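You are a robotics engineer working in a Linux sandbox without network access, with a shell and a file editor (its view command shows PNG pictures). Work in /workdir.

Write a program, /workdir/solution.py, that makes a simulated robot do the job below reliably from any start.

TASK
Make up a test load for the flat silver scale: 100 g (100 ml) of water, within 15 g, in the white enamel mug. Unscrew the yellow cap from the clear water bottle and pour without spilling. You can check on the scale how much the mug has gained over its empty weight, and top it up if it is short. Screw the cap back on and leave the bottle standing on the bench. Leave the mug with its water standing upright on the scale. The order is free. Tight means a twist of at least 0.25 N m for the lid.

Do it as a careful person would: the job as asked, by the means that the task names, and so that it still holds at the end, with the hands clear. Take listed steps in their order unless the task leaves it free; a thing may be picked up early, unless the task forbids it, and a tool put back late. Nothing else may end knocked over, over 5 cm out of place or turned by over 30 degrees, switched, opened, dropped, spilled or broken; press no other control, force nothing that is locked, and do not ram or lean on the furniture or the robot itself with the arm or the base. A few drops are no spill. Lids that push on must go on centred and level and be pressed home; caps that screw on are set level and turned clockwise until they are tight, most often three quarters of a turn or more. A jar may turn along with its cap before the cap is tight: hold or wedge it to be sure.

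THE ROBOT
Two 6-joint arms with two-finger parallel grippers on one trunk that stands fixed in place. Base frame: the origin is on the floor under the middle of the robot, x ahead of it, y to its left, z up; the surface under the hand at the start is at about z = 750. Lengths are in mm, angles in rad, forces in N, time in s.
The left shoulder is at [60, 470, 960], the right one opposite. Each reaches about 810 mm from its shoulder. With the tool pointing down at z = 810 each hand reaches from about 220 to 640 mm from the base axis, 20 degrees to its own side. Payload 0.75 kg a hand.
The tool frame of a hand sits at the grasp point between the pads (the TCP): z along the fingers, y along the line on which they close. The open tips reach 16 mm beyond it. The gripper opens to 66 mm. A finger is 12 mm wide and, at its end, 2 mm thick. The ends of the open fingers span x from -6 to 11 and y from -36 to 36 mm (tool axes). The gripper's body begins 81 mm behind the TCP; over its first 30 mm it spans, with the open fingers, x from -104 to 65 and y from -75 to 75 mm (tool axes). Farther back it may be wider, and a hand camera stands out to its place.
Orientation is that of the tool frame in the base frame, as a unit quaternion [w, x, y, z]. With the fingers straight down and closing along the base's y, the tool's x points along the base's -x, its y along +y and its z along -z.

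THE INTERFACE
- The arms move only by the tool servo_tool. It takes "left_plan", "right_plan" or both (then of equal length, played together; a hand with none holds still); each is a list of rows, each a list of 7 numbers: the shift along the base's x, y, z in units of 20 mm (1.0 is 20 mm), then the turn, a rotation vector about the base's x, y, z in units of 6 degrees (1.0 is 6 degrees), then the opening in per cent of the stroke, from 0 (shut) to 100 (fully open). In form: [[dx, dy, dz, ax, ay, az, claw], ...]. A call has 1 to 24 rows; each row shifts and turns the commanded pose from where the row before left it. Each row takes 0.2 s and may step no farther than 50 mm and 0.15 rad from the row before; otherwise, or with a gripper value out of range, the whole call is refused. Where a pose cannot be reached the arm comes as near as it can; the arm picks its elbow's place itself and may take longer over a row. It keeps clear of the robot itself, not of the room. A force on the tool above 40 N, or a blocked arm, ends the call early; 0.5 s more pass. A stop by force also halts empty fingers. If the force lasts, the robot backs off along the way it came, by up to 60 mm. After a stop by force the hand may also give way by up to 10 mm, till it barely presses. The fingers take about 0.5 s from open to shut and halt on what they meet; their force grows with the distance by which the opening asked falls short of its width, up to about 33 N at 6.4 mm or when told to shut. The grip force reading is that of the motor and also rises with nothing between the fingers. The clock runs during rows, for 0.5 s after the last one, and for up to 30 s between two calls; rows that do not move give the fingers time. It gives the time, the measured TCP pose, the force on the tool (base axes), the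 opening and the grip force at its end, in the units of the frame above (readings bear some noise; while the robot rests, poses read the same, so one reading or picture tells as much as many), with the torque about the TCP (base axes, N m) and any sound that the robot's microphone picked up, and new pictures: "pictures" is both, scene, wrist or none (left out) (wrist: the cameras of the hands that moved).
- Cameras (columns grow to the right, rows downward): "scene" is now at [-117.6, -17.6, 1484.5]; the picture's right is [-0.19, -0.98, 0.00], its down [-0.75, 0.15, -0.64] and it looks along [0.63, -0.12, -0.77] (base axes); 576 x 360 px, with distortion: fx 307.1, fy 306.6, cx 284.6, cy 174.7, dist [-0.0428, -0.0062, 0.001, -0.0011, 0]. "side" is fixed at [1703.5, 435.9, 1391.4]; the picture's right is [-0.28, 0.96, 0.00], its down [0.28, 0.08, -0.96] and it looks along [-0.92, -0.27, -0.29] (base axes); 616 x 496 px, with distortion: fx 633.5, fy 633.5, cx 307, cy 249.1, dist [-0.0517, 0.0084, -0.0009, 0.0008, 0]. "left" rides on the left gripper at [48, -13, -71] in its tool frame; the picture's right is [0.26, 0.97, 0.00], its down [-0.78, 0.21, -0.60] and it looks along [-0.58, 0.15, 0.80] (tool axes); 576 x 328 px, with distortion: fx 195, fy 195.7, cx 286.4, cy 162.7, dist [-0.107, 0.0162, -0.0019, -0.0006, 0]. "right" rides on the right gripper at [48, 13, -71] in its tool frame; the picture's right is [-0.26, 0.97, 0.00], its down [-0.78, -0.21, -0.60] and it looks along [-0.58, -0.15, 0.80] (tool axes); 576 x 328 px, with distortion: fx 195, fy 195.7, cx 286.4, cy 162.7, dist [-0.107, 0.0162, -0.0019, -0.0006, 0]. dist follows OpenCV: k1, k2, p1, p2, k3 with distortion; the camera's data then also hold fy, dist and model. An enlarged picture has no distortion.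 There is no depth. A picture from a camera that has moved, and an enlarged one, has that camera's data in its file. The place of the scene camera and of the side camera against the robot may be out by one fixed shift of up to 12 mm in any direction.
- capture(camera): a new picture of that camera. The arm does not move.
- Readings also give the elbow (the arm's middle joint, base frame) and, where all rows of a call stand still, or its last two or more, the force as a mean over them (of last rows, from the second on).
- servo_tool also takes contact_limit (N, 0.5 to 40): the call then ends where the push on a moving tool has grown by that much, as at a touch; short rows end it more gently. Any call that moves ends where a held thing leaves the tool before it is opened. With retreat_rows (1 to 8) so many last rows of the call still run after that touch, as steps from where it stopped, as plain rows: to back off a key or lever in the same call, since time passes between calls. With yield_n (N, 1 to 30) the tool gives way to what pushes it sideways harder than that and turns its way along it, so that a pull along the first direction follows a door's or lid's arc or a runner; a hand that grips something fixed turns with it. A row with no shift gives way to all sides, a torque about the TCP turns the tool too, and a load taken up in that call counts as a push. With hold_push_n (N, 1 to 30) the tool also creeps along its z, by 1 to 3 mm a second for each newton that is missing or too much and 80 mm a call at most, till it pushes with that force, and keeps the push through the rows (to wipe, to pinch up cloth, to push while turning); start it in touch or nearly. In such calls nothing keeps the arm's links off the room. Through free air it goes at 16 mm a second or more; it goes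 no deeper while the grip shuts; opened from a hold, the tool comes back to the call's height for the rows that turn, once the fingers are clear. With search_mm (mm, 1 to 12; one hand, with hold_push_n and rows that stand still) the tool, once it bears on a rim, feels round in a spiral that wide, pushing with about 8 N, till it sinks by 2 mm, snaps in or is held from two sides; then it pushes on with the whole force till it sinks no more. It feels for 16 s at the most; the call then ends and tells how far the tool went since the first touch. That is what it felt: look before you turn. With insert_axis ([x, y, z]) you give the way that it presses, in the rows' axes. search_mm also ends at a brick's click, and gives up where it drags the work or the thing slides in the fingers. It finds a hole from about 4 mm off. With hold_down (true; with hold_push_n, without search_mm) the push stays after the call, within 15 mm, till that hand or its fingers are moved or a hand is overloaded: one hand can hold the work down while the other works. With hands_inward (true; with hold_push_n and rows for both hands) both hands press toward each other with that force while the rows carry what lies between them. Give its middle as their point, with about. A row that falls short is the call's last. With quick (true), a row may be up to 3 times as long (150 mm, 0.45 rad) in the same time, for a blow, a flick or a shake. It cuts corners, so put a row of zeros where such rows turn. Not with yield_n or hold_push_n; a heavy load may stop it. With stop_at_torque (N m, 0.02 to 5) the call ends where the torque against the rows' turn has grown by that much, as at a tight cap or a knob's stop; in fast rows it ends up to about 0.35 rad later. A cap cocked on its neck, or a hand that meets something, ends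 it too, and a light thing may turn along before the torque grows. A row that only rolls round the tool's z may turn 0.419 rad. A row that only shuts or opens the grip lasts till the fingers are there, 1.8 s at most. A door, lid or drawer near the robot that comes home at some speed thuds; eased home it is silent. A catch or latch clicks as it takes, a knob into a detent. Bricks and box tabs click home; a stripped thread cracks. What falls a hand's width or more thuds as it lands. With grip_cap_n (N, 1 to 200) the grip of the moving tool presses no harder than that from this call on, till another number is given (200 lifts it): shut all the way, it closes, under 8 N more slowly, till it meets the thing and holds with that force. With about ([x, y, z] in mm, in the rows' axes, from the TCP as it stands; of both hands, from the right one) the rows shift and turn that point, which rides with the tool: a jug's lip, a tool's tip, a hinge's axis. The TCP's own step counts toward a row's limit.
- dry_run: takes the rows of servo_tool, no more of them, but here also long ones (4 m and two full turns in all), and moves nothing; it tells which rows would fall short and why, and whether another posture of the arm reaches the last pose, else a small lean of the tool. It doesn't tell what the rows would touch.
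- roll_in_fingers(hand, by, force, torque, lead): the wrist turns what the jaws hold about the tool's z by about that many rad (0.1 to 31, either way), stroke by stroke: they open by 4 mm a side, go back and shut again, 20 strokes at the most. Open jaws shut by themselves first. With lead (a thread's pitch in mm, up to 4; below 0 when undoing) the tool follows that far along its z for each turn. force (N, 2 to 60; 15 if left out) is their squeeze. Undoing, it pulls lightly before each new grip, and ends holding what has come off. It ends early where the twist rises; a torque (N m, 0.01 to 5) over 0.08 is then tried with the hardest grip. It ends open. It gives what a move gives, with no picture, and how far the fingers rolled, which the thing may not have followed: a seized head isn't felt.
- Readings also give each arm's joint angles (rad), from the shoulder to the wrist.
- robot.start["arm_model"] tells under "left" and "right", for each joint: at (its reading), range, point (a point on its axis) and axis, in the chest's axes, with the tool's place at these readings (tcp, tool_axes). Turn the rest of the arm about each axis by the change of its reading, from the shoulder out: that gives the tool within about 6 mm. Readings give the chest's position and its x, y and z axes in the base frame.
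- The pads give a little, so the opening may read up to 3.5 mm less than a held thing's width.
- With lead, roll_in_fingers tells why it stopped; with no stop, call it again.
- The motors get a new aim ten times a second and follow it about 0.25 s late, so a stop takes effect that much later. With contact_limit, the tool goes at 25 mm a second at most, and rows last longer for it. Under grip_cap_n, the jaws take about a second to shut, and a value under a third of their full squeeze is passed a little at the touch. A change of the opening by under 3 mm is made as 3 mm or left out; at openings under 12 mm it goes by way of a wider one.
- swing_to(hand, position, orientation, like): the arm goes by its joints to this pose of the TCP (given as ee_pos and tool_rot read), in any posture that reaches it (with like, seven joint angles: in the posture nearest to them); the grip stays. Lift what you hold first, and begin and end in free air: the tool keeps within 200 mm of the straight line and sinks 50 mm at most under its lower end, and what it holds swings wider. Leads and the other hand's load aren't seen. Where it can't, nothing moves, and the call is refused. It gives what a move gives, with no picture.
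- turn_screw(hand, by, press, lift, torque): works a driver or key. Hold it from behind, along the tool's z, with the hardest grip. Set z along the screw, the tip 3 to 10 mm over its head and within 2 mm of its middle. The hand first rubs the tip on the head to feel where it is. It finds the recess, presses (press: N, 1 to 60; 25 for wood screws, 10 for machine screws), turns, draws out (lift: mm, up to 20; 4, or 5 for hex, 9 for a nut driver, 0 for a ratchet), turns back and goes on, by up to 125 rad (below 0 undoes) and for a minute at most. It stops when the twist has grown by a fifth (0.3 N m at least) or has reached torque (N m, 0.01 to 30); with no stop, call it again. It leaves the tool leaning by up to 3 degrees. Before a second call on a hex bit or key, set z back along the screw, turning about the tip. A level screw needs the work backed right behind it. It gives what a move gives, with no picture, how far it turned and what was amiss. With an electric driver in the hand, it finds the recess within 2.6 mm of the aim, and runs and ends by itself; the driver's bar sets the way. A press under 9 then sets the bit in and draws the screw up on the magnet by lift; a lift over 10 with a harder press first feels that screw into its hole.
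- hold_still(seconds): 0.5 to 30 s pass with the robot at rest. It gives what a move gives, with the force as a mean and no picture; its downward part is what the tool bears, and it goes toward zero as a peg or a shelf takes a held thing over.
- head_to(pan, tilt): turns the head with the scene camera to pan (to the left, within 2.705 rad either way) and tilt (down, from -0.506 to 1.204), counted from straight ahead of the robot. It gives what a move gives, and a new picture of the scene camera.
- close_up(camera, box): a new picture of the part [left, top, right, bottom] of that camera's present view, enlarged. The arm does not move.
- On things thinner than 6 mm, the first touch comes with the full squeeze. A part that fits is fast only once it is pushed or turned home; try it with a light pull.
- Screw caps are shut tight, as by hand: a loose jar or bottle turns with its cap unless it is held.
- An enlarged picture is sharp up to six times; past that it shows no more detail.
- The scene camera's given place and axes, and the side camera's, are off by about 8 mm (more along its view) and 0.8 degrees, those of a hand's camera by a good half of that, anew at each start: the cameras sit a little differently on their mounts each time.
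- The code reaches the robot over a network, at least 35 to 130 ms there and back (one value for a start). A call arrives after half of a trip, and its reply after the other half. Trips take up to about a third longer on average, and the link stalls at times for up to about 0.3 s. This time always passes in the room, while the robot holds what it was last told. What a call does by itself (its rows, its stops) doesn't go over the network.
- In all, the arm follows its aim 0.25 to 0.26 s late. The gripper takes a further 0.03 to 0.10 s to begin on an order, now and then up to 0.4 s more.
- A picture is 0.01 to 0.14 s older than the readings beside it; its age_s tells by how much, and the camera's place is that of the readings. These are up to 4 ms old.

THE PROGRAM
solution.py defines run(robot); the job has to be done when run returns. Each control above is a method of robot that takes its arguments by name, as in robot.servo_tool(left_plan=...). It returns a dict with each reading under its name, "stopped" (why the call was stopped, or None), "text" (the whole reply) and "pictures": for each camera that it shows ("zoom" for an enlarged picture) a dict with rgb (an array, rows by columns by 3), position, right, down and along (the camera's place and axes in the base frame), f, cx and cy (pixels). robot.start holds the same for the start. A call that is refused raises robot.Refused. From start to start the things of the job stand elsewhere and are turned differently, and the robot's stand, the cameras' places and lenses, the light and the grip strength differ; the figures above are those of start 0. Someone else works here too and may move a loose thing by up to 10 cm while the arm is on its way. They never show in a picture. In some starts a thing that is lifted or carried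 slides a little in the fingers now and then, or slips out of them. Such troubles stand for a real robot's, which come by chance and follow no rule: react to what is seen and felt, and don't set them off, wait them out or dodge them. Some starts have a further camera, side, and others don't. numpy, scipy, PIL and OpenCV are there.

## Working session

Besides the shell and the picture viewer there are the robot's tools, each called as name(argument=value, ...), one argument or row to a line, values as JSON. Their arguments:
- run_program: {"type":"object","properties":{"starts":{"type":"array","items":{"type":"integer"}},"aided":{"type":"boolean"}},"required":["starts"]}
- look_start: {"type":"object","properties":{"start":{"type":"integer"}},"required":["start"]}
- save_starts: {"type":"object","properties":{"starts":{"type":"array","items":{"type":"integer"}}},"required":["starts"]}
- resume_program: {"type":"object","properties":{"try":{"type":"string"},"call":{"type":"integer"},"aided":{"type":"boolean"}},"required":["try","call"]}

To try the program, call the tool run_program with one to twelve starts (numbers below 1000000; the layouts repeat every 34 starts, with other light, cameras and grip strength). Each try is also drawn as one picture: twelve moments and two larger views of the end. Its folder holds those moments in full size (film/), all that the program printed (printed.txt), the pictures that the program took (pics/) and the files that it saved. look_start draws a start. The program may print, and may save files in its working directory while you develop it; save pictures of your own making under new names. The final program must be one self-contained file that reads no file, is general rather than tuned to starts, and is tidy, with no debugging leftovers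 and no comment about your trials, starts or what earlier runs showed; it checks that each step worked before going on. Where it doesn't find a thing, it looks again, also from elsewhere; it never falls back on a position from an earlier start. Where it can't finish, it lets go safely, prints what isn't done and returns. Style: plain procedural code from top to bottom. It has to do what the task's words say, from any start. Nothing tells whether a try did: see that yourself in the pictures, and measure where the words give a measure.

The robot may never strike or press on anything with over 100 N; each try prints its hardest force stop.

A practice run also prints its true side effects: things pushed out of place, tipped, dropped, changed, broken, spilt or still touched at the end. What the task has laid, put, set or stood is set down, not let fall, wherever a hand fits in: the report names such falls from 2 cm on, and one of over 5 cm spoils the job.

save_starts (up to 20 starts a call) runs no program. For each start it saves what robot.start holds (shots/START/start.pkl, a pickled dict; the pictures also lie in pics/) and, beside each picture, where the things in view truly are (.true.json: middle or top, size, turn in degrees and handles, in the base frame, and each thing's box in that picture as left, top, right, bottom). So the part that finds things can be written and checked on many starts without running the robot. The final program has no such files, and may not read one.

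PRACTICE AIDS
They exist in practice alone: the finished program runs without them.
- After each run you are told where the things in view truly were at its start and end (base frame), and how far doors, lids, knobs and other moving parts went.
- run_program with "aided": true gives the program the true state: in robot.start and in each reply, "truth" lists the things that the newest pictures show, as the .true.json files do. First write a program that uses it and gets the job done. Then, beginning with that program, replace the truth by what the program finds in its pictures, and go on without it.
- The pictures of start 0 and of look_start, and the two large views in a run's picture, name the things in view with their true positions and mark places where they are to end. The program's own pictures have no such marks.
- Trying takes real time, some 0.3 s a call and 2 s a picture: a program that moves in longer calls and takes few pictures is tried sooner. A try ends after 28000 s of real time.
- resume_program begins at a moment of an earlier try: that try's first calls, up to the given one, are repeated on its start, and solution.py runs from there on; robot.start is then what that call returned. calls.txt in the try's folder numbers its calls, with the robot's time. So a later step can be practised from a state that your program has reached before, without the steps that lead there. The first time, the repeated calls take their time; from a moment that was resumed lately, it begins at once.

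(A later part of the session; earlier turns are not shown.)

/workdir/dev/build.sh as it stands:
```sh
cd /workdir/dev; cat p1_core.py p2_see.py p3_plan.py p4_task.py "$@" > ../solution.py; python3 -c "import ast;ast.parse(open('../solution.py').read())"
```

```bash
cd /workdir/dev; cat p2_see.py p3_plan.py
```

```text
# ------------------------------------------------------- finding the things

WORK_AREA = (np.array([160.0, -560.0]), np.array([800.0, 520.0]))
CAP_Z = BENCH + 210  # middle of the cap on the standing bottle
RING_Z = BENCH + 200  # the yellow ring that stays on its neck
RING_RADIUS = 15.8
MUG_RADIUS = 43.0
MUG_HEIGHT = 78.0  # to the middle of its dark rim
PAN_Z = BENCH + 18
PAN = np.array([18.0, 0.0, 0.0])  # places on the scale, from its middle
DISPLAY = np.array([-86.0, 2.0, 0.0])
BUTTON = np.array([-86.0, -55.0, 0.0])
FONT = """
...+###+.......+##+......#####+.....+####.........###...+#######+....+####+...#########....#####+.....+###+..............
..#######....+####+.....#######+...#######+......+###...+#######+...+######+..#########...#######+...#######.............
.+##+..##+..+#####+....###+..###..###+.+###.....+####...+##.........##+..###........+##..###...###..###...##+............
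.###...###..+#..##+....##+...+##..##+...+##.....##+##...+##........+##..............##+..###...+##..##+...+##...+###..##.
.##+...+##......##+..........+##........+##....+#+.##...###........##+.............+##...###...+##..##+...+##..+#####+##+
.##+...+##......##+..........###.......+##+....##..##...########...##++###+........##.....##+.+##+..##+...+##+.###..+###+
.##+...+##......##+.........###......####+....##...##...#########..########+......###......#####+...###...###++##+...+##+
.##+...+##......##+.......+###.......#####...+#+...##...+##...###..###+..###.....+##+.....###+###+..+########++##....+##+
.##+...+##......##+......+###...........###..##....##..........##+.###....##+....###.....###...+##...+####+##++##.....##+
.###...+##......##+.....+###.............##++##########........##+.###....##+....##+.....##+....##+........##.+##.....##+
.###...###......##+.....###.......##+....##++##########.+++...+##+.+##....##+...+##......##+....##+.......+##.+##+...+##+
.+##+..##+......##+....###+.......###...###........##...###...###...##+..###....###......###...+##+.###..+##+..###...###+
..#######...+#########.#########+.+########........##...+#######+...+######+....###......+########...#######...+########+
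...#####....+########+.#########+...#####+.........##....+#####+.....+####+.....###.......+#####+.....####+.....+###..##+
.....................................................................................................................+##+
...............................................................................................................###...###.
...............................................................................................................+###+###+.
................................................................................................................+#####+..
"""  # the display's signs, 1 mm to a character


def circle(radius, z=0.0, count=60):
    angle = np.arange(count) * 2 * np.pi / count
    return np.c_[radius * np.cos(angle), radius * np.sin(angle), np.full(count, z)]


LEVEL = np.eye(3)[:2]
LOOSE_CAP = np.vstack([circle(13.7, 6), circle(15.1, 4.5), circle(15.1, -7)])
CAP_SHAPE = np.vstack([LOOSE_CAP, circle(15.1, -14)])  # with the ring under it


def warmth(rgb):
    """Under 0.1 on enamel and steel, about 0.25 on wood and 0.7 on the cap."""
    return (rgb[..., 0] - rgb[..., 2]) / (rgb[..., 0] + rgb[..., 2] + 10)


def is_yellow(rgb):
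    red, green, blue = np.moveaxis(rgb, -1, 0)
    return (green - blue > 0.26 * (green + blue + 20)) & (green > 0.55 * red) & (red > green)


def mean_over(image, offsets, step):
    """For each cell of a grid, the mean of an image over these offsets from it."""
    cells = np.round(offsets[:, :2] / step).astype(int)
    reach_ = np.abs(cells).max()
    kernel = np.zeros((2 * reach_ + 1,) * 2, np.float32)
    np.add.at(kernel, tuple((cells + reach_).T), 1 / len(cells))
    return cv2.filter2D(image.astype(np.float32), -1, kernel, borderType=cv2.BORDER_CONSTANT)


def best_of(score, points):
    cell = np.unravel_index(score.argmax(), score.shape)
    return points[cell], float(score[cell])


def box_means(mask, pixels, halves):
    """The means of a mask over squares round pixels."""
    total = cv2.integral(mask.astype(np.float32))
    low, high = [np.clip(pixels + 0.5 + sign * halves[..., None], 0, mask.shape[::-1]).astype(np.float32) for sign in (-1, 1)]
    sums = [cv2.remap(total, a[..., 0], b[..., 1], cv2.INTER_LINEAR, borderMode=cv2.BORDER_REPLICATE)
            for a in (low, high) for b in (low, high)]
    return (sums[0] - sums[1] - sums[2] + sums[3]) / (2 * halves) ** 2


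def find_cap(views, area=WORK_AREA):
    """Where the views agree on a yellow spot of the cap's size at its height, and how well."""
    points = grid(area[0] - 40, area[1] + 40, 2.0, CAP_Z - 3)
    score = np.zeros(points.shape[:2])
    for view in views:
        pixels = np.nan_to_num(project(view, points), nan=-999)
        per_mm = view["focal"][0] / np.linalg.norm(points - view["place"], axis=2)
        yellow = is_yellow(view["rgb"].astype(np.float32))
        inside, near, far = [box_means(yellow, pixels, half * per_mm) for half in (11, 21, 33)]
        around = (33 ** 2 * far - 21 ** 2 * near) / (33 ** 2 - 21 ** 2)
        clear = box_means(view["rgb"].max(2) > 70, pixels, 11 * per_mm) > 0.85
        score += clear * (inside * (1 - around) ** 2 - 2 * np.maximum(0.35 - inside, 0))
    spot, strength = best_of(cv2.GaussianBlur(score, (0, 0), 1.5), points)
    return at(spot, CAP_Z), strength


def fit_yellow(view, point, shape, free):
    """Shift a yellow shape along the free axes to its outline in a view; also gives the share that fits."""
    yellow = cv2.morphologyEx(is_yellow(view["rgb"].astype(np.float32)).astype(np.uint8), cv2.MORPH_OPEN, np.ones((3, 3)))
    ways = circle(1, count=48)[:, :2].T
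    for margin in (14, 6, 3):
        outline = project(view, point + shape)
        if np.isnan(outline).any():
            return point, 0.0
        per_mm = view["focal"][0] / ((point - view["place"]) @ view["axes"][:, 2])
        limit = (outline @ ways).max(0) + margin * per_mm
        extents = np.argwhere(yellow)[:, ::-1] @ ways
        extents = extents[(extents < limit).all(1)]
        if len(extents) < 30:
            return point, 0.0
        seen = extents.max(0)
        used = seen < limit - 2
        if used.sum() < 12:
            continue
        fit = least_squares(lambda x: ((project(view, point + x @ free + shape) @ ways).max(0) - seen)[used] / per_mm,
                            np.zeros(len(free)), loss="cauchy", f_scale=margin / 8)
        point = point + fit.x @ free
    misses = ((project(view, point + shape) @ ways).max(0) - seen) / per_mm
    return point, float((np.abs(misses) < max(1.0, 1.2 / per_mm)).mean())


def find_mug(views, z, area=WORK_AREA):
    """Where the views show the mug's dark rim at height z, and how well."""
    points = grid(area[0] - 60, area[1] + 60, 1.5, z)
    rim = circle(MUG_RADIUS - 0.5, count=180)
    score = np.zeros(points.shape[:2])
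    for view in views:
        grey = np.log(colours(view, points).mean(2) + 10)
        closed = cv2.morphologyEx(grey, cv2.MORPH_CLOSE, cv2.getStructuringElement(cv2.MORPH_ELLIPSE, (9, 9)))
        line = np.clip((closed - grey) / 0.4, 0, 1) * (closed > np.log(60))
        beside = np.maximum(mean_over(line, rim * 0.8, 1.5), mean_over(line, rim * 1.2, 1.5))
        score += np.maximum(mean_over(line, rim, 1.5) - beside, 0) ** 2
    spot, strength = best_of(score, points)
    return spot, strength ** 0.5


def fit_rim(view, point):
    """Shift the mug's rim, level, on to its dark line in a view; also gives the share that fits."""
    ways = circle(1, count=72)
    for span in (12, 6):
        radii = MUG_RADIUS + np.arange(-span, span, 0.25)
        grey = cv2.GaussianBlur(colours(view, point + ways[:, None] * radii[:, None]).mean(2), (11, 1), 3)
        clear = (np.minimum(grey[:, 0], grey[:, -1]) > 1.3 * grey.min(1)) & (grey.min(1) > 3)
        spots = (point + ways * radii[grey.argmin(1), None])[clear, :2]
        if len(spots) < 20:
            return point, 0.0
        fit = least_squares(lambda x: np.linalg.norm(spots - x[:2], axis=1) - x[2], [*point[:2], MUG_RADIUS],
                            loss="cauchy")
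        point = at(fit.x, point[2])
    return point, float((np.abs(fit.fun) < 1.5).sum() / len(ways) * (abs(fit.x[2] - MUG_RADIUS) < 2.5))


def find_handle(views, mug):
    """The yaw at which the views show a pale bar beside the mug's rim."""
    points = mug - 11 * UP + circle(1, count=72)[:, None] * np.array([54.0, 57, 60, 63])[:, None]
    score = np.zeros(72)
    for view in views:
        blue = np.log(colours(view, points)[..., 2] + 5).mean(1)
        beside = np.array([np.roll(blue, 3), np.roll(blue, -3)])
        score += np.clip(blue - beside.max(0), 0, 0.2) * (beside.min(0) > np.log(35))
    return 5 * DEG * (np.roll(score, 1) + score + np.roll(score, -1)).argmax()


def find_scale(views, area=WORK_AREA):
    """The middle of the scale's top, its yaw and how well its grey outline and dark button show."""
    points = grid(area[0] - 130, area[1] + 130, 2.0, PAN_Z)
    steps, darks, weights = np.zeros((2,) + points.shape[:2]), 0, 0
    for view in views:
        rgb = colours(view, points)
        grey = rgb.mean(2)
        sight = view["place"] - points
        clear = cv2.morphologyEx((grey > 45).astype(np.uint8), cv2.MORPH_CLOSE, np.ones((13, 13)))
        weight = cv2.erode(clear, np.ones((7, 7))) * np.clip(sight[..., 2] / np.linalg.norm(sight, axis=2), 0, 1) ** 2
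        steps += np.clip(np.gradient(cv2.GaussianBlur(warmth(rgb), (0, 0), 1.2)), -0.03, 0.03) / 0.03 * weight
        darks += np.clip(1 - grey / (mean_over(grey, circle(14), 2.0) + 1), 0, 0.4) / 0.4 * weight
        weights += weight
    steps, darks = steps / (weights + 0.15), darks / (weights + 0.15)
    along = np.linspace(-1, 1, 60)
    ends, sides = np.c_[np.full(60, 110), 70 * along, 0 * along], np.c_[95 * along, np.full(60, 85), 0 * along]
    best = (None, 0.0, -1.0)
    for yaw in np.arange(-30, 31, 2) * DEG:
        R = turn(UP * yaw)
        score = mean_over(darks, (BUTTON + circle(5)) @ R.T, 2.0)
        for edge, normal in ((ends, R[:2, 0]), (sides, R[:2, 1])):
            across = np.tensordot(normal, steps, 1)
            score += mean_over(across, edge @ R.T, 2.0) - mean_over(across, -edge @ R.T, 2.0)
        spot, strength = best_of(score, points)
        if strength > best[2]:
            best = (spot, yaw, strength)
    return best


def fit_ring(view, point):
    """Shift the yellow ring of the open neck, level, on to its outer edge in a view; also gives the share that fits."""
    ways = circle(1, count=72)
    cells = grid(point[:2] - 45, point[:2] + 45, 0.5, point[2])
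    yellow = is_yellow(colours(view, cells))
    point = best_of(mean_over(yellow, circle(RING_RADIUS - 0.8), 0.5) - mean_over(yellow, circle(10), 0.5), cells)[0]
    radii = RING_RADIUS + np.arange(-3, 3, 0.1)
    for _ in range(2):
        yellow = is_yellow(colours(view, point + ways[:, None] * radii[:, None])).astype(np.uint8)
        yellow = cv2.morphologyEx(yellow, cv2.MORPH_OPEN, np.ones((1, 7)))
        clear = yellow.any(1) & (yellow[:, -1] == 0)
        spots = (point + ways * radii[::-1][yellow[:, ::-1].argmax(1), None])[clear, :2]
        if len(spots) < 15:
            return point, 0.0
        fit = least_squares(lambda x: np.linalg.norm(spots - x, axis=1) - RING_RADIUS, point[:2], loss="cauchy", f_scale=0.3)
        point = at(fit.x, point[2])
    return point, float((np.abs(fit.fun) < 0.5).sum() / len(ways))


def is_wood(rgb):
    return (warmth(rgb) > 0.14) & ~is_yellow(rgb)


def read_display(view, scale, yaw):
    """The grams that the scale shows in a view, or None."""
    cells = grid((-36, -64), (36, 64), 0.5, 0)[::-1, ::-1] + DISPLAY
    ink = -cv2.GaussianBlur(colours(view, scale + cells @ turn(UP * yaw).T).mean(2), (0, 0), 0.8)
    font = np.array([[".+#".index(mark) for mark in row] for row in FONT.split()], np.float32)
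    fits = [cv2.matchTemplate(ink, sign, cv2.TM_CCOEFF_NORMED)
            for sign in np.hsplit(cv2.GaussianBlur(cv2.resize(font, None, fx=2, fy=2), (0, 0), 0.8), 11)]
    digits = np.array([cv2.dilate(fit, np.ones((7, 5))) for fit in fits[:10]])
    places = [np.roll(digits, shift, axis=2) for shift in (34, 57, 79)]
    row, column = np.unravel_index((2 * fits[10] + places[0].max(0)).argmax(), fits[10].shape)
    text = ""
    for place in places:
        second, best = np.sort(place[:, row, column])[-2:]
        if best < 0.55:
            break
        if best < 0.75 or best - second < 0.03:
            return None
        text = str(place[:, row, column].argmax()) + text
    return int(text) if text and fits[10][row, column] > 0.7 else None


# ------------------------------------------------------------------ planning

def block(low, high):
    sides = [np.linspace(a, b, int((b - a) / 30) + 2) for a, b in zip(low, high)]
    return np.stack(np.meshgrid(*sides), -1).reshape(-1, 3)


HAND_SHAPE = np.vstack([block((-8, -36, -45), (11, 36, 16)), block((-22, -58, -81), (22, 58, -45)),
                        block((-40, -76, -115), (40, 76, -81)), block((40, -30, -115), (66, 30, -60)),
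                        block((-140, -30, -160), (-40, 30, -81)), block((-45, -45, -200), (45, 45, -115))])
GRIP_Z = BENCH + 100  # where the left hand holds the bottle
GRIP_AHEAD = 5.0  # the bottle's axis lies this far beyond the TCP, in the middle of the pads
LIP = np.array([GRIP_Z - CAP_Z - 3, -11, GRIP_AHEAD])  # the bottle's lip, in that hand's axes
THINGS = {}  # cap, mug (the middle of its rim), handle, scale, scale yaw, and the views that showed them


def gap(points, skip=()):
    """How far points lie from the known things: upright blocks with a middle, yaw, half sides, rounding and top."""
    blocks = [("robot", np.zeros(3), 0, (170, 590), 0, 835), ("room", np.zeros(3), 0, (3000, 3000), 0, BENCH),
              ("room", np.array([0, 1660, 0]), 0, (3000, 1000), 0, 3000)]
    if "cap" not in THINGS:
        blocks.append(("room", np.array([600, 0, 0]), 0, (400, 480), 0, CAP_Z + 8))
    else:
        cap, mug = THINGS["cap"], THINGS["mug"]
        blocks += [("bottle", cap, 0, (0, 0), 33, CAP_Z - 45), ("bottle", cap, 0, (0, 0), 20, CAP_Z + 8),
                   ("scale", THINGS["scale"], THINGS["scale yaw"], (105, 80), 5, PAN_Z + 4),
                   ("mug", mug, 0, (0, 0), MUG_RADIUS + 1, mug[2] + 2),
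                   ("handle", mug + heading(THINGS["handle"]) * 58, THINGS["handle"], (10, 0), 8, mug[2] - 5)]
    gaps = []
    for name, middle, yaw, half, rounding, top in blocks:
        if name not in skip:
            local = (points - middle) @ np.c_[heading(yaw), heading(yaw + 90 * DEG)]
            aside = np.linalg.norm(np.maximum(np.abs(local) - half, 0), axis=-1) - rounding
            gaps.append(np.maximum(aside, points[..., 2] - top))
    return np.min(gaps, axis=0)


def room(hand, q, skip=()):
    """How near the hand and the forearm come to the known things."""
    p, R, _, joints = forward(hand, q + ERRORS[hand][:6])
    forearm = np.linspace(joints[2], joints[4], 8)
    return min(gap(p + HAND_SHAPE @ R.T, skip).min(), gap(forearm, skip).min() - 40)


def slack(hand, poses, skip=(), span=600):
    """The least margin in room, stretch and joint range that poses leave, in mm and 40 at most."""
    least = 40.0
    for p, R in poses:
        q = posture(hand, p, R)
        if q is None:
            return -99.0
        stretch = norm(p - WRIST * R[:, 2] - ARMS[hand]["points"][1])
        spare = np.abs(ARMS[hand]["range"] - q[:, None]).min() / DEG
        least = min(least, room(hand, q, skip), (span - stretch) / 2, (stretch - 130) / 2, 2 * spare)
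    return least


def backed(pose_, by):
    """A pose drawn back along its fingers."""
    return pose_[0] - by * pose_[1][:, 2], pose_[1]


def raised(pose_, by):
    return pose_[0] + by * UP, pose_[1]


def free_spots(low, high, radius, skip):
    """Places in an area where the bench lies bare for this radius round them."""
    spots = grid(low, high, 15.0, BENCH).reshape(-1, 3)
    points = spots[:, None] + np.vstack([circle(radius, count=16), circle(radius / 2, count=8)])
    bare = np.any([is_wood(colours(view, points)) for view in THINGS["views"]], axis=0)
    for place in THINGS["places seen"]:
        bare |= np.linalg.norm((points - place)[..., :2], axis=2) < 80
    return spots[(bare.mean(1) > 0.9) & (gap(spots + UP, skip + ("room",)) > radius)]


def rim_grip(hand, mug, tilt, side, offset):
    """The pose that pinches a mug's rim on one side; offset turns the hand away from its arm's line."""
    p = mug
    for _ in range(3):
        R = tool(bearing(hand, p) + offset, tilt)
        p = mug + side * (MUG_RADIUS - 2) * R[:, 1] - UP * 14 * np.cos(tilt) ** 2
    return p, R


def plan_mug(hands, goal):
    """The best way to carry the mug's rim to a goal: its margin, the hand, and the poses to take and leave it."""
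    mug, handle, best = THINGS["mug"], heading(THINGS["handle"]), (-99.0, None, None, None)
    way = gap(np.linspace(mug, goal, 20), ("mug", "handle", "scale", "room", "robot")).min() - 65
    for hand in hands:
        for tilt in np.array([0, 15, 25, 35, 45]) * DEG:
            offsets = np.arange(-75, 76, 15) * DEG if tilt == 0 else [0.0]
            for side in (1, -1):
                takes, leaves = [], []
                for offset in offsets:
                    take, leave = [rim_grip(hand, place, tilt, side, offset) for place in (mug, goal)]
                    from_handle = np.arccos(np.clip(side * take[1][:, 1] @ handle, -1, 1)) / DEG
                    for options, end, limit in ((takes, take, from_handle - 30), (leaves, leave, 99)):
                        margin = slack(hand, [end, raised(end, 55), backed(end, 85)], ("mug", "handle"))
                        options.append((min(margin, limit) - 2 * abs(offset), end))
                first, take = max(takes, key=lambda option: option[0])
                toward_robot = [-(leave[1] @ take[1].T @ handle)[0] for _, leave in leaves]
                last, leave = leaves[np.argmax([option[0] for option in leaves] - 3 * np.array(toward_robot))]
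                if min(first, last, way) - 5 * tilt > best[0]:
                    between = slack(hand, line(hand, raised(take, 45), raised(leave, 35), [0.25, 0.5, 0.75]),
                                    ("mug", "handle"))
                    margin = min(first, last, way, between) - 5 * tilt
                    best = max(best, (margin, hand, take, leave), key=lambda plan: plan[0])
    return best


def plan_relay():
    """How the right hand brings the mug within the left one's reach."""
    spots = free_spots((340, -160), (540, 100), 80, ("mug", "handle"))
    if not len(spots):
        return -99.0, None, None, None
    far = np.max([np.linalg.norm(spots - ARMS[hand]["points"][1], axis=1) for hand in HANDS], axis=0)
    crowded = np.maximum(160 - gap(spots + 100 * UP, ("mug", "handle", "scale", "room", "robot")), 0)
    return plan_mug(["right"], spots[(far + crowded).argmin()] + MUG_HEIGHT * UP)


def cap_grip(cap, tilt=0.0, roll=0.0):
    return cap + 4 * UP, tool(bearing("right", cap), tilt, roll)


def plan_bottle(goal):
    """The best way to carry the bottle by its cap to a goal: its margin and the hand's tilt."""
    options = []
    for tilt in np.array([0, 15, 30, 45, 55, 70]) * DEG:
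        ends = [cap_grip(place, tilt) for place in (THINGS["cap"], goal)]
        poses = [raised(end, 30) for end in ends] + [backed(end, 60) for end in ends]
        options.append((slack("right", poses, ("bottle",), span=590) - 5 * tilt, tilt))
    return max(options)


def side_grip(cap, offset):
    """The pose in which the left hand holds the standing bottle."""
    return backed((at(cap, GRIP_Z), tool(bearing("left", cap) + offset, 90 * DEG)), GRIP_AHEAD)


def side_slack(cap):
    """The margin with which both hands can work on a bottle at this place, and the left one's offset."""
    above = slack("right", [raised(cap_grip(cap), 50)], ("bottle",), span=610)
    options = []
    for offset in np.array([0, -12, 12, 24]) * DEG:
        hold = side_grip(cap, offset)
        beside = slack("left", [hold, backed(hold, 70)], ("bottle", "scale", "room"), span=500)
        options.append((min(above, beside) - 10 * abs(offset), offset))
    return max(options)


def plan_stand():
    """Where the bottle should stand for both hands to work on it."""
    cap = THINGS["cap"]
    options = [(side_slack(cap)[0] + 8, cap)]
    for spot in free_spots((290, -150), (430, 30), 50, ("bottle",)):
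        if norm(spot - ARMS["left"]["points"][1]) < 710 and norm(spot - ARMS["right"]["points"][1]) < 580:
            way = gap(np.linspace(at(cap, BENCH + 15), spot + 15 * UP, 20), ("bottle", "room")).min() - 20
            options.append((min(side_slack(at(spot, CAP_Z))[0], way) - norm(spot - cap) / 100, at(spot, CAP_Z)))
    margin, stand = max(options, key=lambda option: option[0])
    if margin < 5:
        raise Stuck("there is no free place where both hands can work on the bottle")
    return stand


def pouring(yaw, tip):
    """The left hand's pose with the bottle's lip over the mug, tipped by so many degrees."""
    R = tool(yaw, 90 * DEG, tip * DEG)
    back = np.interp(tip, [0, 35, 90], [100, 15, 8])
    height = np.interp(tip, [0, 35, 45, 60, 90], [245, 135, 110, 65, 35])
    return THINGS["mug"] + heading(yaw + 90 * DEG) * back + UP * height - R @ LIP, R


def plan_pour():
    """The left hand's yaw for pouring; the bottle lies on the far side, clear of the display."""
    options = []
    for yaw in np.arange(-85, 31, 5) * DEG:
        poses = [pouring(yaw, tip) for tip in (0, 45, 70, 98)]
        foot = gap(np.array([p + R[:, 0] * (GRIP_Z - BENCH) for p, R in poses]), ("bottle",)).min() - 10
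        offset = yaw - bearing("left", poses[2][0])
        options.append((min(slack("left", poses, ("bottle",), span=500), foot) - 10 * abs(offset), yaw))
    margin, yaw = max(options)
    if margin < 0:
        raise Stuck("the left hand cannot pour over the mug")
    return yaw


def watching(point, nearer=0.0, higher=0.0):
    """A pose from which the right hand's camera sees a point on the scale past the cap in its fingers."""
    yaw = bearing("right", display())
    shoulder = ARMS["right"]["points"][1]
    p = shoulder + heading(yaw) * (min(norm((display() - shoulder)[:2]) - 190, 590) + nearer) + higher * UP
    tilt = 45 * DEG
    for _ in range(3):
        sight = point - p - tool(yaw, tilt) @ [48, 0, -71]
        tilt = np.arctan2(sight @ heading(yaw), -sight[2]) - 9 * DEG
    return p, tool(yaw, tilt)


def display():
    return THINGS["scale"] + turn(UP * THINGS["scale yaw"]) @ DISPLAY


def pan():
    """Where the mug's rim belongs; a little off the middle where the left hand needs room to pass it."""
    middle = THINGS["scale"] + turn(UP * THINGS["scale yaw"]) @ PAN
    return middle + heading(25 * DEG) * np.interp(middle[1], [80, 160], [18, 0]) + MUG_HEIGHT * UP
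```

```bash
cd /workdir/dev; cat devrun.py L.sh pics.py; sh build.sh devrun.py; ls /workdir/runs | tail -20
```

```text
import pickle, time, traceback, functools
np.set_printoptions(precision=1,suppress=True,linewidth=220)
LOGF=open('log.txt','a');DEPTH=[0];CALLS=[0];TRUE={}
def log(*a):
    print('%4d %4.0f'%(CALLS[0],NOW.get('clock',0)),' '*DEPTH[0],*a,file=LOGF,flush=True)
def short(x):
    if isinstance(x,np.ndarray): return str(x) if x.ndim==1 else '[tilt%.0f]'%(np.arccos(np.clip(-x[2,2],-1,1))/DEG) if x.shape==(3,3) else '[..]'
    if isinstance(x,(float,np.floating)): return '%.2f'%x
    if isinstance(x,tuple): return '('+' '.join(short(y) for y in x)+')'
    if isinstance(x,(list,dict)): return '..'
    return str(x) if isinstance(x,(str,int,bool,np.bool_)) or x is None else ''
def save(name):
    pickle.dump(dict(ARMS=ARMS,ERRORS=ERRORS,HELD=HELD,THINGS={k:v for k,v in THINGS.items() if k!='views'},extra={k:NOW[k] for k in('empty','surveys') if k in NOW}),open('%s.pkl'%name,'wb'))
def load(robot,run_,name):
    K=pickle.load(open('/workdir/runs/%s/%s.pkl'%(run_,name),'rb'));ARMS.update(K['ARMS']);ERRORS.update(K['ERRORS']);HELD.update(K['HELD']);THINGS.update(K['THINGS']);NOW.update(robot.start);NOW.update(K['extra'])
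    import glob
    THINGS['views']=pickle.load(open(sorted(glob.glob('/workdir/runs/%s/views*.pkl'%run_))[-1],'rb'))['views']
def note_truth(T):
    out=[]
    for t in T or []:
        if t['name'] in ('water bottle','lid','enamel mug','fruit scale'):
            v=np.r_[t['centre'],t.get('yaw',0),t.get('tilt',0)]
            if t['name'] not in TRUE or np.abs(TRUE[t['name']]-v)[[0,1,2,4]].max()>1.5:
                TRUE[t['name']]=v;out.append('%s %s y%d t%d'%(t['name'].split()[-1],v[:3].astype(int),v[3],v[4]))
    if out: log('   TRUTH',' | '.join(out))
class Spy:
    def __init__(s,robot): s.r=robot;s.start=robot.start;s.Refused=robot.Refused
    def __getattr__(s,n):
        def f(**k):
            r=getattr(s.r,n)(**k);CALLS[0]+=1
            if r.get('stopped'): log('   STOP',r['stopped'][:260])
            for l in r['text'].split('\n'):
                if 'sound' in l or 'heard' in l or 'short' in l: log('   TEXT',l[:200])
            if r.get('pictures'): note_truth(r.get('truth'))
            return r
        return f
def wrap(name,enter=True,state=False,keep=False,shot=False):
    f=globals()[name]
    def g(*a,**k):
        args=' '.join(short(x) for x in a)
        if keep: save('%s_%d'%(name,CALLS[0]))
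        if enter: log('>',name,args)
        DEPTH[0]+=1
        try: r=f(*a,**k)
        except Exception as e:
            DEPTH[0]-=1;log('!',name,type(e).__name__,e);raise
        DEPTH[0]-=1
        extra=''
        if state:
            h=a[1] if len(a)>1 and isinstance(a[1],str) else 'right';p,R=pose(h)
            extra='@%s w%.1f F%s T%.2f'%(p,width(h),np.array(NOW[h+'_wrist_force']).round(),NOW[h+'_ft_torque'][2])
        if not enter or state or r is not None: log('=',name,'' if enter else args,'->',short(r),extra)
        if shot and AIDED[0]: a[0].capture(camera='scene')
        return r
    globals()[name]=g
AIDED=[False]
for n in 'arrange move_mug move_bottle hold_bottle unscrew pour fill_mug screw_on clear_hands check'.split(): wrap(n,keep=True)
for n in 'take_cap survey calibrate_arms park run_water spot_ring'.split(): wrap(n)
for n in 'set_down take_hold release'.split(): wrap(n,enter=False,state=True,shot=True)
for n in 'twist seat_cap tighten'.split(): wrap(n,enter=False,state=True)
for n in 'find_cap find_scale find_handle plan_mug plan_bottle plan_stand plan_pour spot_mug fit_rim fit_ring read_scale weigh'.split(): wrap(n,enter=False)
_fy=fit_yellow
def fit_yellow(view,point,shape,free):
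    r=_fy(view,point,shape,free)
    if 'cap' in THINGS: log('= fit_yellow',view['camera'],r[0],'%.2f'%r[1],r[0]-point)
    return r
_fm=find_mug
def find_mug(views,*a):
    r=_fm(views,*a)
    if len(views)>1: log('= find_mug',short(r),THINGS.get('mug',''))
    return r
_reach=reach
def reach(robot,hand,p,R,**k):
    c=CALLS[0]
    try: _reach(robot,hand,p,R,**k)
    finally:
        if CALLS[0]-c>4 or norm(pose(hand)[0]-p)>k.get('within',3): log('  reach',hand,p,'calls',CALLS[0]-c,'miss',pose(hand)[0]-p,'F',np.array(NOW[hand+'_wrist_force']).round())
_cal=calibrate
def calibrate(views):
    r=_cal(views);log('cal',r,NOW.get('cal'),*[ERRORS[h]*([57.3]*6+[1]*3+[57.3]*3) for h in HANDS]);return r
_fc=find_cap
def find_cap(views):
    pickle.dump(dict(ARMS=ARMS,ERRORS=ERRORS,views=views,truth=dict(TRUE)),open('views%04d.pkl'%CALLS[0],'wb'))
    return _fc(views)
_rs=read_scale
def read_scale(robot):
    r=_rs(robot)
    if 'water bottle' in TRUE and 'left' in HELD: p,R=pose('left');NOW['rel']=R.T@(TRUE['water bottle'][:3]-p)
    return r
_rw=run_water
def run_water(*a):
    r=_rw(*a);log('bottle in hand',NOW.get('rel'));return r
_run=run
def run(robot):
    AIDED[0]=bool(robot.start.get('truth'));note_truth(robot.start.get('truth'))
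    try: (globals().get('resume') or _run)(Spy(robot))
    except Exception: log(traceback.format_exc());print(traceback.format_exc()[-300:])
#!/bin/bash
# compact log
grep -v "^  File\|^    [a-z~^]\|^ *[~^]*$\|> park\|= survey\|> survey\|calibrate_arms\|fit_rim" /workdir/runs/$1/log.txt | awk '/> run_water/{w=1;print;next} /= run_water/{w=0;print o;o=""} w&&/read_scale/{o=o" "$NF;next} w&&/TRUTH/{next} {print}' | sed 's/   */ /g; s/\[ /[/g' | cut -c1-${2:-170}
import sys,glob
from common import *
run=sys.argv[1];fs=sorted(glob.glob(f'/workdir/runs/{run}/pics/*.png'))
if len(sys.argv)==2: print(' '.join(f.split('/')[-1][:-4] for f in fs)); sys.exit()
ims=[]
for a in sys.argv[2:]:
    f=fs[int(a)] if a[0]=='-' else [f for f in fs if f.split('/')[-1].startswith(a.zfill(3))][0]
    im=cv2.imread(f)[:,:,::-1].copy();k=min(1,340/im.shape[0]);im=cv2.resize(im,None,fx=k,fy=k,interpolation=cv2.INTER_AREA);cv2.putText(im,f.split('/')[-1][:-4],(5,15),0,.5,(255,0,0),1);ims.append(im)
sheet(ims,3 if len(ims)!=4 else 2)
008_start0
009_start0
010_start1
010_start5
011_start0
012_start0
013_start0
014_start0
015_start0
016_start0
017_start0
018_start0
019_start0
019_start3
020_start0
020_start10
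020_start18
020_start26
020_start3
020_start4
```

run_program(
  starts=[3,4,10,11,17,22],
  aided=true,
)

```text
start 3: the program ran to its end; ended at 383 s after 334 calls; force stops 0; side effects: none; picture: runs/021_start3/film.png
truly, at the start (base frame, mm): water bottle middle [683.0, -209.0, 856.0], turned -74.0 degrees; enamel mug middle [483.0, 44.0, 790.0], turned -173.0 degrees; fruit scale pan top [592.0, 200.0, 768.0], turned -90.0 degrees; lid middle [683.0, -209.0, 960.0], turned -74.0 degrees; fruit scale tare button middle [488.0, 145.0, 769.0], slid to -0.0 (shut 0.0, open 2.0)
truly, at the end (base frame, mm): water bottle middle [313.0, -93.0, 856.0], turned -32.0 degrees; enamel mug middle [581.0, 198.0, 808.0], turned -157.0 degrees; fruit scale pan top [592.0, 200.0, 768.0], turned -90.0 degrees; lid middle [313.0, -93.0, 960.0], turned 1.0 degrees; fruit scale tare button middle [488.0, 145.0, 769.0], slid to -0.0 (shut 0.0, open 2.0)
truly, parts that move: fruit scale tare button slides from 0 (shut) to 2 (open) mm: -0 at the start, -0 to -0 on the way, -0 at the end; left packing bench drawer slides from 0 (shut) to 885 (open) mm: 0 at the start, 0 to 0 on the way, 0 at the end; spray bottle trigger turns from 0 (shut) to 20 (open) degrees: -0 at the start, -0 to -0 on the way, -0 at the end
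The mug on the scale holds 101 g of water, and the bottle is shut.

start 4: the program ran to its end; ended at 444 s after 354 calls; force stops 0; side effects: none; picture: runs/021_start4/film.png
truly, at the start (base frame, mm): water bottle middle [475.0, -374.0, 856.0], turned 91.0 degrees; enamel mug middle [284.0, -148.0, 790.0], turned 168.0 degrees; fruit scale pan top [398.0, 69.0, 768.0], turned -90.0 degrees; lid middle [475.0, -374.0, 960.0], turned 91.0 degrees
truly, at the end (base frame, mm): water bottle middle [335.0, -144.0, 856.0], turned 129.0 degrees; enamel mug middle [400.0, 68.0, 808.0], turned 174.0 degrees; fruit scale pan top [398.0, 69.0, 768.0], turned -90.0 degrees; lid middle [335.0, -144.0, 960.0], turned 173.0 degrees; foam sleeve middle [645.0, -387.0, 758.0], its own corners [[588.0, -348.0, 757.0], [579.0, -405.0, 761.0], [702.0, -426.0, 758.0], [711.0, -368.0, 759.0]], 100% lying open
truly, parts that move: fruit scale tare button slides from 0 (shut) to 2 (open) mm: -0 at the start, -0 to -0 on the way, -0 at the end
Trouble: the mug is not where it was
The mug on the scale holds 98 g of water, and the bottle is shut.

start 10: the program ran to its end; ended at 353 s after 239 calls; force stops 0; side effects: none; picture: runs/021_start10/film.png
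truly, at the start (base frame, mm): water bottle middle [599.0, -255.0, 856.0], turned -13.0 degrees; enamel mug middle [615.0, -132.0, 790.0], turned 121.0 degrees; fruit scale pan top [498.0, 88.0, 768.0], turned -90.0 degrees; fruit scale tare button middle [394.0, 33.0, 769.0], slid to -0.0 (shut 0.0, open 2.0); fruit scale middle [480.0, 88.0, 759.0], turned -90.0 degrees; lid middle [599.0, -255.0, 960.0], turned -13.0 degrees
truly, at the end (base frame, mm): water bottle middle [322.0, -395.0, 856.0], turned -21.0 degrees; enamel mug middle [328.0, -74.0, 790.0], turned 144.0 degrees; fruit scale pan top [498.0, 88.0, 768.0], turned -90.0 degrees; lid middle [322.0, -395.0, 960.0], turned -21.0 degrees
truly, parts that move: fruit scale tare button slides from 0 (shut) to 2 (open) mm: -0 at the start, -0 to -0 on the way, -0 at the end
Trouble: the mug is not where it was
Trouble: the mug is not where it was
Trouble: the mug is not where it was

start 11: the program ran to its end; ended at 456 s after 372 calls; force stops 0; side effects: none; picture: runs/021_start11/film.png
truly, at the start (base frame, mm): water bottle middle [333.0, -173.0, 856.0], turned 157.0 degrees; enamel mug middle [594.0, -63.0, 790.0], turned 114.0 degrees; fruit scale pan top [497.0, 200.0, 768.0], turned -90.0 degrees; lid middle [333.0, -173.0, 960.0], turned 157.0 degrees; fruit scale tare button middle [393.0, 145.0, 769.0], slid to -0.0 (shut 0.0, open 2.0); fruit scale middle [479.0, 200.0, 759.0], turned -90.0 degrees
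truly, at the end (base frame, mm): water bottle middle [322.0, -95.0, 856.0], turned 177.0 degrees; enamel mug middle [483.0, 202.0, 808.0], turned 172.0 degrees; fruit scale pan top [497.0, 200.0, 768.0], turned -90.0 degrees; lid middle [322.0, -95.0, 960.0], turned -131.0 degrees; fruit scale middle [479.0, 200.0, 759.0], turned -90.0 degrees; fruit scale tare button middle [393.0, 145.0, 769.0], slid to -0.0 (shut 0.0, open 2.0)
truly, parts that move: fruit scale tare button slides from 0 (shut) to 2 (open) mm: -0 at the start, -0 to -0 on the way, -0 at the end
The mug on the scale holds 98 g of water, and the bottle is shut.

start 17: the program ran to its end; ended at 439 s after 370 calls; force stops 0; side effects: none; picture: runs/021_start17/film.png
truly, at the start (base frame, mm): water bottle middle [453.0, -209.0, 856.0], turned 16.0 degrees; enamel mug middle [599.0, -68.0, 790.0], turned -29.0 degrees; fruit scale pan top [531.0, 200.0, 768.0], turned -90.0 degrees; lid middle [453.0, -209.0, 960.0], turned 16.0 degrees; fruit scale tare button middle [427.0, 145.0, 769.0], slid to -0.0 (shut 0.0, open 2.0); foam sleeve middle [640.0, -284.0, 758.0], its own corners [[576.0, -260.0, 759.0], [580.0, -318.0, 760.0], [704.0, -309.0, 757.0], [700.0, -251.0, 760.0]], 100% lying open; fruit scale middle [513.0, 200.0, 759.0], turned -90.0 degrees; foam sleeve middle [660.0, -360.0, 770.0], its own corners [[610.0, -406.0, 773.0], [663.0, -428.0, 775.0], [711.0, -314.0, 766.0], [658.0, -292.0, 771.0]], 100% lying open; foam sleeve middle [665.0, -361.0, 757.0], its own corners [[604.0, -329.0, 760.0], [601.0, -387.0, 756.0], [726.0, -393.0, 760.0], [729.0, -335.0, 757.0]], 100% lying open; foam sleeve middle [645.0, -437.0, 758.0], its own corners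 [[588.0, -398.0, 757.0], [579.0, -455.0, 761.0], [702.0, -476.0, 758.0], [711.0, -418.0, 759.0]], 100% lying open
truly, at the end (base frame, mm): water bottle middle [311.0, -94.0, 856.0], turned 30.0 degrees; enamel mug middle [544.0, 205.0, 808.0], turned 27.0 degrees; fruit scale pan top [531.0, 200.0, 768.0], turned -90.0 degrees; lid middle [311.0, -94.0, 960.0], turned 80.0 degrees; fruit scale tare button middle [427.0, 145.0, 769.0], slid to -0.0 (shut 0.0, open 2.0); fruit scale middle [513.0, 200.0, 759.0], turned -90.0 degrees
truly, parts that move: fruit scale tare button slides from 0 (shut) to 2 (open) mm: -0 at the start, -0 to -0 on the way, -0 at the end
The mug on the scale holds 99 g of water, and the bottle is shut.

start 22: the program ran to its end; ended at 258 s after 146 calls; force stops 0; side effects: none; picture: runs/021_start22/film.png
truly, at the start (base frame, mm): water bottle middle [511.0, -20.0, 856.0], turned 61.0 degrees; enamel mug middle [559.0, 126.0, 790.0], turned -40.0 degrees; fruit scale pan top [577.0, 300.0, 768.0], turned -90.0 degrees; fitted sleeve middle [494.0, -705.0, 782.0], its own corners [[438.0, -692.0, 783.0], [444.0, -738.0, 773.0], [549.0, -736.0, 775.0], [545.0, -671.0, 792.0]], 100% lying open; large sleeved mango middle [494.0, -705.0, 782.0], turned 6.0 degrees; lid middle [511.0, -20.0, 960.0], turned 61.0 degrees; fruit scale tare button middle [473.0, 245.0, 769.0], slid to -0.0 (shut 0.0, open 2.0); small sleeved mango middle [686.0, -708.0, 777.0], turned -172.0 degrees; large green mango middle [671.0, -594.0, 781.0], turned 9.0 degrees; fitted sleeve middle [686.0, -709.0, 777.0], its own corners [[746.0, -723.0, 768.0], [742.0, -684.0, 779.0], [629.0, -699.0, 783.0], [635.0, -740.0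, 774.0]], 90% lying open; fruit scale middle [559.0, 300.0, 759.0], turned -90.0 degrees; medium green mango middle [657.0, -491.0, 778.0], turned -12.0 degrees
truly, at the end (base frame, mm): water bottle middle [511.0, -20.0, 856.0], turned 61.0 degrees; enamel mug middle [508.0, 144.0, 790.0], turned -41.0 degrees; fruit scale pan top [577.0, 300.0, 768.0], turned -90.0 degrees; fruit scale tare button middle [473.0, 245.0, 769.0], slid to -0.0 (shut 0.0, open 2.0); fruit scale middle [559.0, 300.0, 759.0], turned -90.0 degrees; lid middle [511.0, -20.0, 960.0], turned 61.0 degrees
truly, parts that move: fruit scale tare button slides from 0 (shut) to 2 (open) mm: -0 at the start, -0 to -0 on the way, -0 at the end
Trouble: the mug is not where it was
~~~~~~~~~~~^^^^^^^^^^^^
  File "solution.py", line 1297, in run
    find_things(robot)
    ~~~~~~~~~~~^^^^^^^
  File "solution.py", line 927, in find_things
    raise Stuck("the bottle, the mug and the scale were not all found")
<run_path>.Stuck: the bottle, the mug and the scale were not all found
```

```bash
cd /workdir/dev; ./L.sh 021_start10 200; echo; ./L.sh 021_start22 200
```

```text
 0 0 TRUTH bottle [599 -255 856] y-13 t0 | mug [615 -132 790] y121 t0 | scale [480 88 759] y-90 t0 | lid [599 -255 960] y-13 t0
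 37 54 cal True (np.float64(0.22283881407128595), array([712, 655, 569, 502, 495, 540, 872, 528, 646, 560, 432, 600, 636, 1065, 1214])) [0.2 0.3 -0.2 -3.5 1.6 -4.1 -4.9 -0.6 0.8 -0. -0.2 0. ] [2.4 0.5
 37 54 = find_cap .. -> ([602. -246. 960.] 4.42) 
 37 54 = find_scale .. -> ([480. 96. 768.] 0.00 4.36) 
 37 54 = find_mug ([629.5 -135.5 828. ] 1.91) 
 37 54 = find_mug ([611.5 -143. 846. ] 0.86) 
 37 54 = find_handle .. [629.5 -135.5 828. ] -> 2.09 
 37 54 > arrange 
 37 54 = plan_mug (left right) [511.1 102.1 846. ] -> (-29.94 right ([606.6 -101.5 821. ] [tilt45]) ([477.5 125.6 839. ] [tilt45])) 
 37 54 = plan_mug .. [340. -70. 828.] -> (-28.19 right ([606.6 -101.5 816.5] [tilt25]) ([304.6 -49.4 816.5] [tilt25])) 
 37 54 > move_bottle [335. -400. 960.]
 37 54 = plan_bottle [335. -400. 960.] -> (36.07 0.79) 
 37 54 > take_cap 0.79 0
 42 89 = fit_yellow right [608.9 -245.7 960. ] 0.98 [6.9 0.3 0. ]
 44 90 = fit_yellow right [609. -245.5 960. ] 0.85 [0. 0.1 0. ]
 49 95 reach right [609. -245.5 964. ] calls 5 miss [0. -0.5 -1. ] F [5. 2. -6.]
 50 96 = take_hold right cap 26 35 -> None @[608.9 -245.9 963.6] w29.6 F[5. 3. -0.] T0.00
 63 111 = set_down right [335. -400. 964.] [tilt45] -> None @[338.5 -399.5 964.9] w29.2 F[9. 2. 11.] T-0.02
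 64 111 TRUTH bottle [324 -399 857] y-22 t2 | lid [326 -403 961] y-22 t2
 65 112 = release right 56 -> None @[334.7 -400.5 959. ] w56.2 F[1. -1. 4.] T-0.02
 66 112 TRUTH bottle [322 -395 856] y-21 t0 | lid [322 -395 960] y-21 t0
 68 114 = fit_yellow right [334.2 -389.9 960. ] 0.62 [-0.8 10.1 0. ]
 69 117 = plan_mug (left right) [511.1 102.1 846. ] -> (0.69 right ([648. -172.1 821. ] [tilt45]) ([541.8 74.9 839. ] [tilt45])) 
 69 117 = plan_mug .. [340. -70. 828.] -> (35.60 right ([648. -172.1 821. ] [tilt45]) ([371.5 -96.2 821. ] [tilt45])) 
 69 117 > move_mug right ([648. -172.1 821. ] [tilt45]) ([371.5 -96.2 821. ] [tilt45])
 73 123 = spot_mug right -> [0.5 0.8 0. ] 
 78 126 = spot_mug right -> [-0.3 0.1 0. ] 
 81 130 = take_hold right mug 1 10 -> None @[649.6 -170.2 822.3] w7.0 F[-1. 0. 5.] T0.02
 82 130 TRUTH mug [617 -136 791] y124 t2
 94 144 = set_down right [371.5 -96.2 821. ] [tilt45] -> None @[373.6 -95.3 824.9] w7.0 F[-0. -1. 12.] T-0.14
 95 144 TRUTH mug [329 -71 791] y145 t2
 96 146 = release right 36 -> None @[372.4 -97.9 818.1] w35.9 F[5. 2. 8.] T0.10
 97 146 TRUTH mug [330 -70 790] y145 t0
 99 147 TRUTH mug [328 -74 790] y144 t0
 99 147 ! spot_mug Stuck the mug is not where it was
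 99 147 ! move_mug Stuck the mug is not where it was
 99 147 ! arrange Stuck the mug is not where it was
 99 147 > clear_hands 
 100 149 = release right 46 -> None @[337.7 -133.5 869.7] w46.0 F[9. 10. -6.] T-0.01
 106 156 = release left 66 -> None @[314. 415.5 1062.9] w65.9 F[2. -1. -0.] T-0.04
 141 202 = find_cap .. -> ([326. -396. 960.] 2.85) 
 141 202 = find_scale .. -> ([482. 96. 768.] 0.00 4.26) 
 141 202 = find_mug ([344.5 -77. 828. ] 1.22) 
 141 202 = find_mug ([346. -60.5 846. ] 0.57) 
 141 202 = find_handle .. [344.5 -77. 828. ] -> 2.53 
 141 202 > arrange 
 141 202 = plan_mug (left right) [513.1 102.1 846. ] -> (36.95 left ([379.5 -55.7 818.6] [tilt35]) ([536.6 135.6 836.6] [tilt35])) 
 141 202 > move_mug left ([379.5 -55.7 818.6] [tilt35]) ([536.6 135.6 836.6] [tilt35])
 148 223 = spot_mug left -> [0.6 -1.8 0. ] 
 151 225 ! spot_mug Stuck the mug is not where it was
 151 225 ! move_mug Stuck the mug is not where it was
 151 225 ! arrange Stuck the mug is not where it was
 151 225 > clear_hands 
 152 226 = release right 66 -> None @[315.8 -402.3 1060.3] w65.9 F[6. 2. 4.] T-0.04
 155 228 = release left 46 -> None @[369.7 -39.4 851. ] w47.2 F[-8. 10. 4.] T0.09
 190 277 = find_cap .. -> ([332. -390. 960.] 5.13) 
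 190 277 = find_scale .. -> ([480. 96. 768.] 0.00 4.27) 
 190 277 = find_mug ([344.5 -77. 828. ] 1.12) 
 190 277 = find_mug ([346. -60.5 846. ] 0.53) 
 190 277 = find_handle .. [344.5 -77. 828. ] -> 2.53 
 190 277 > arrange 
 190 277 = plan_mug (left right) [511.1 102.1 846. ] -> (36.95 left ([379.5 -55.7 818.6] [tilt35]) ([534.7 135.6 836.6] [tilt35])) 
 190 277 > move_mug left ([379.5 -55.7 818.6] [tilt35]) ([534.7 135.6 836.6] [tilt35])
 194 295 = spot_mug left -> [0.6 -1. 0. ] 
 196 297 ! spot_mug Stuck the mug is not where it was
 196 297 ! move_mug Stuck the mug is not where it was
 196 297 ! arrange Stuck the mug is not where it was
 196 297 > clear_hands 
 197 298 = release right 66 -> None @[315.6 -401.9 1068.2] w65.9 F[6. 2. 1.] T0.03
 200 299 = release left 46 -> None @[367.7 -37.9 849.1] w47.2 F[-9. 11. 3.] T-0.02
 239 353 = find_cap .. -> ([332. -392. 960.] 4.80) 
 239 353 = find_scale .. -> ([482. 96. 768.] 0.00 4.28) 
 239 353 = find_mug ([344.5 -77. 828. ] 1.24) 
 239 353 = find_mug ([340. -87.5 846. ] 0.65) 
 239 353 = find_handle .. [344.5 -77. 828. ] -> 2.53 

 0 0 TRUTH bottle [511 -20 856] y61 t0 | mug [559 126 790] y-40 t0 | lid [511 -20 960] y61 t0 | scale [559 300 759] y-90 t0
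 37 53 cal True (np.float64(0.2091890922022296), array([582, 598, 513, 470, 744, 559, 692, 571, 615, 552, 499, 650, 507, 755, 1185])) [0. -0. -0.2 0.4 -2.5 -0.8 5.5 -2.8 -1.2 -0.2 -0.1 0. ] [0.2 0.4 -
 37 53 = find_cap .. -> ([514. -26. 960.] 6.46) 
 37 53 = find_scale .. -> ([568. 296. 768.] -0.03 3.76) 
 37 53 = find_mug ([556. 133. 828.] 1.01) 
 37 53 = find_mug ([545.5 118. 846. ] 0.53) 
 37 53 = find_handle .. [556. 133. 828.] -> 5.59 
 37 53 > arrange 
 37 53 = plan_mug (left right) [586. 295.4 846. ] -> (36.95 left ([530.7 100.7 818.6] [tilt35]) ([570.2 257.5 836.6] [tilt35])) 
 37 53 > move_mug left ([530.7 100.7 818.6] [tilt35]) ([570.2 257.5 836.6] [tilt35])
 41 88 TRUTH mug [508 144 790] y-41 t0
 41 88 ! spot_mug Stuck the mug is not where it was
 41 88 ! move_mug Stuck the mug is not where it was
 41 88 ! arrange Stuck the mug is not where it was
 41 88 > clear_hands 
 42 90 = release right 66 -> None @[324.3 -407.1 1061.2] w66.0 F[3. 2. 0.] T0.00
 45 91 = release left 46 -> None @[494. 127.5 883.1] w47.1 F[-10. 7. 1.] T-0.02
 80 140 = find_cap .. -> ([520. -22. 960.] 5.86) 
 80 140 = find_scale .. -> ([568. 296. 768.] -0.03 3.70) 
 80 140 = find_mug ([506.5 151. 828. ] 0.76) 
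 80 140 = find_mug ([499. 128.5 846. ] 0.46) 
 111 197 = find_cap .. -> ([520. -22. 960.] 5.00) 
 111 197 = find_scale .. -> ([568. 296. 768.] 0.00 3.56) 
 111 197 = find_mug ([505. 151. 828.] 0.78) 
 111 197 = find_mug ([497.5 130. 846. ] 0.46) 
 146 258 = find_cap .. -> ([518. -22. 960.] 6.10) 
 146 258 = find_scale .. -> ([568. 296. 768.] -0.03 3.71) 
 146 258 = find_mug ([506.5 151. 828. ] 0.74) 
 146 258 = find_mug ([500.5 128.5 846. ] 0.44) 
 146 258 Traceback (most recent call last):
<run_path>.Stuck: the mug is not where it was
During handling of the above exception, another exception occurred:
Traceback (most recent call last):
<run_path>.Stuck: the bottle, the mug and the scale were not all found
```

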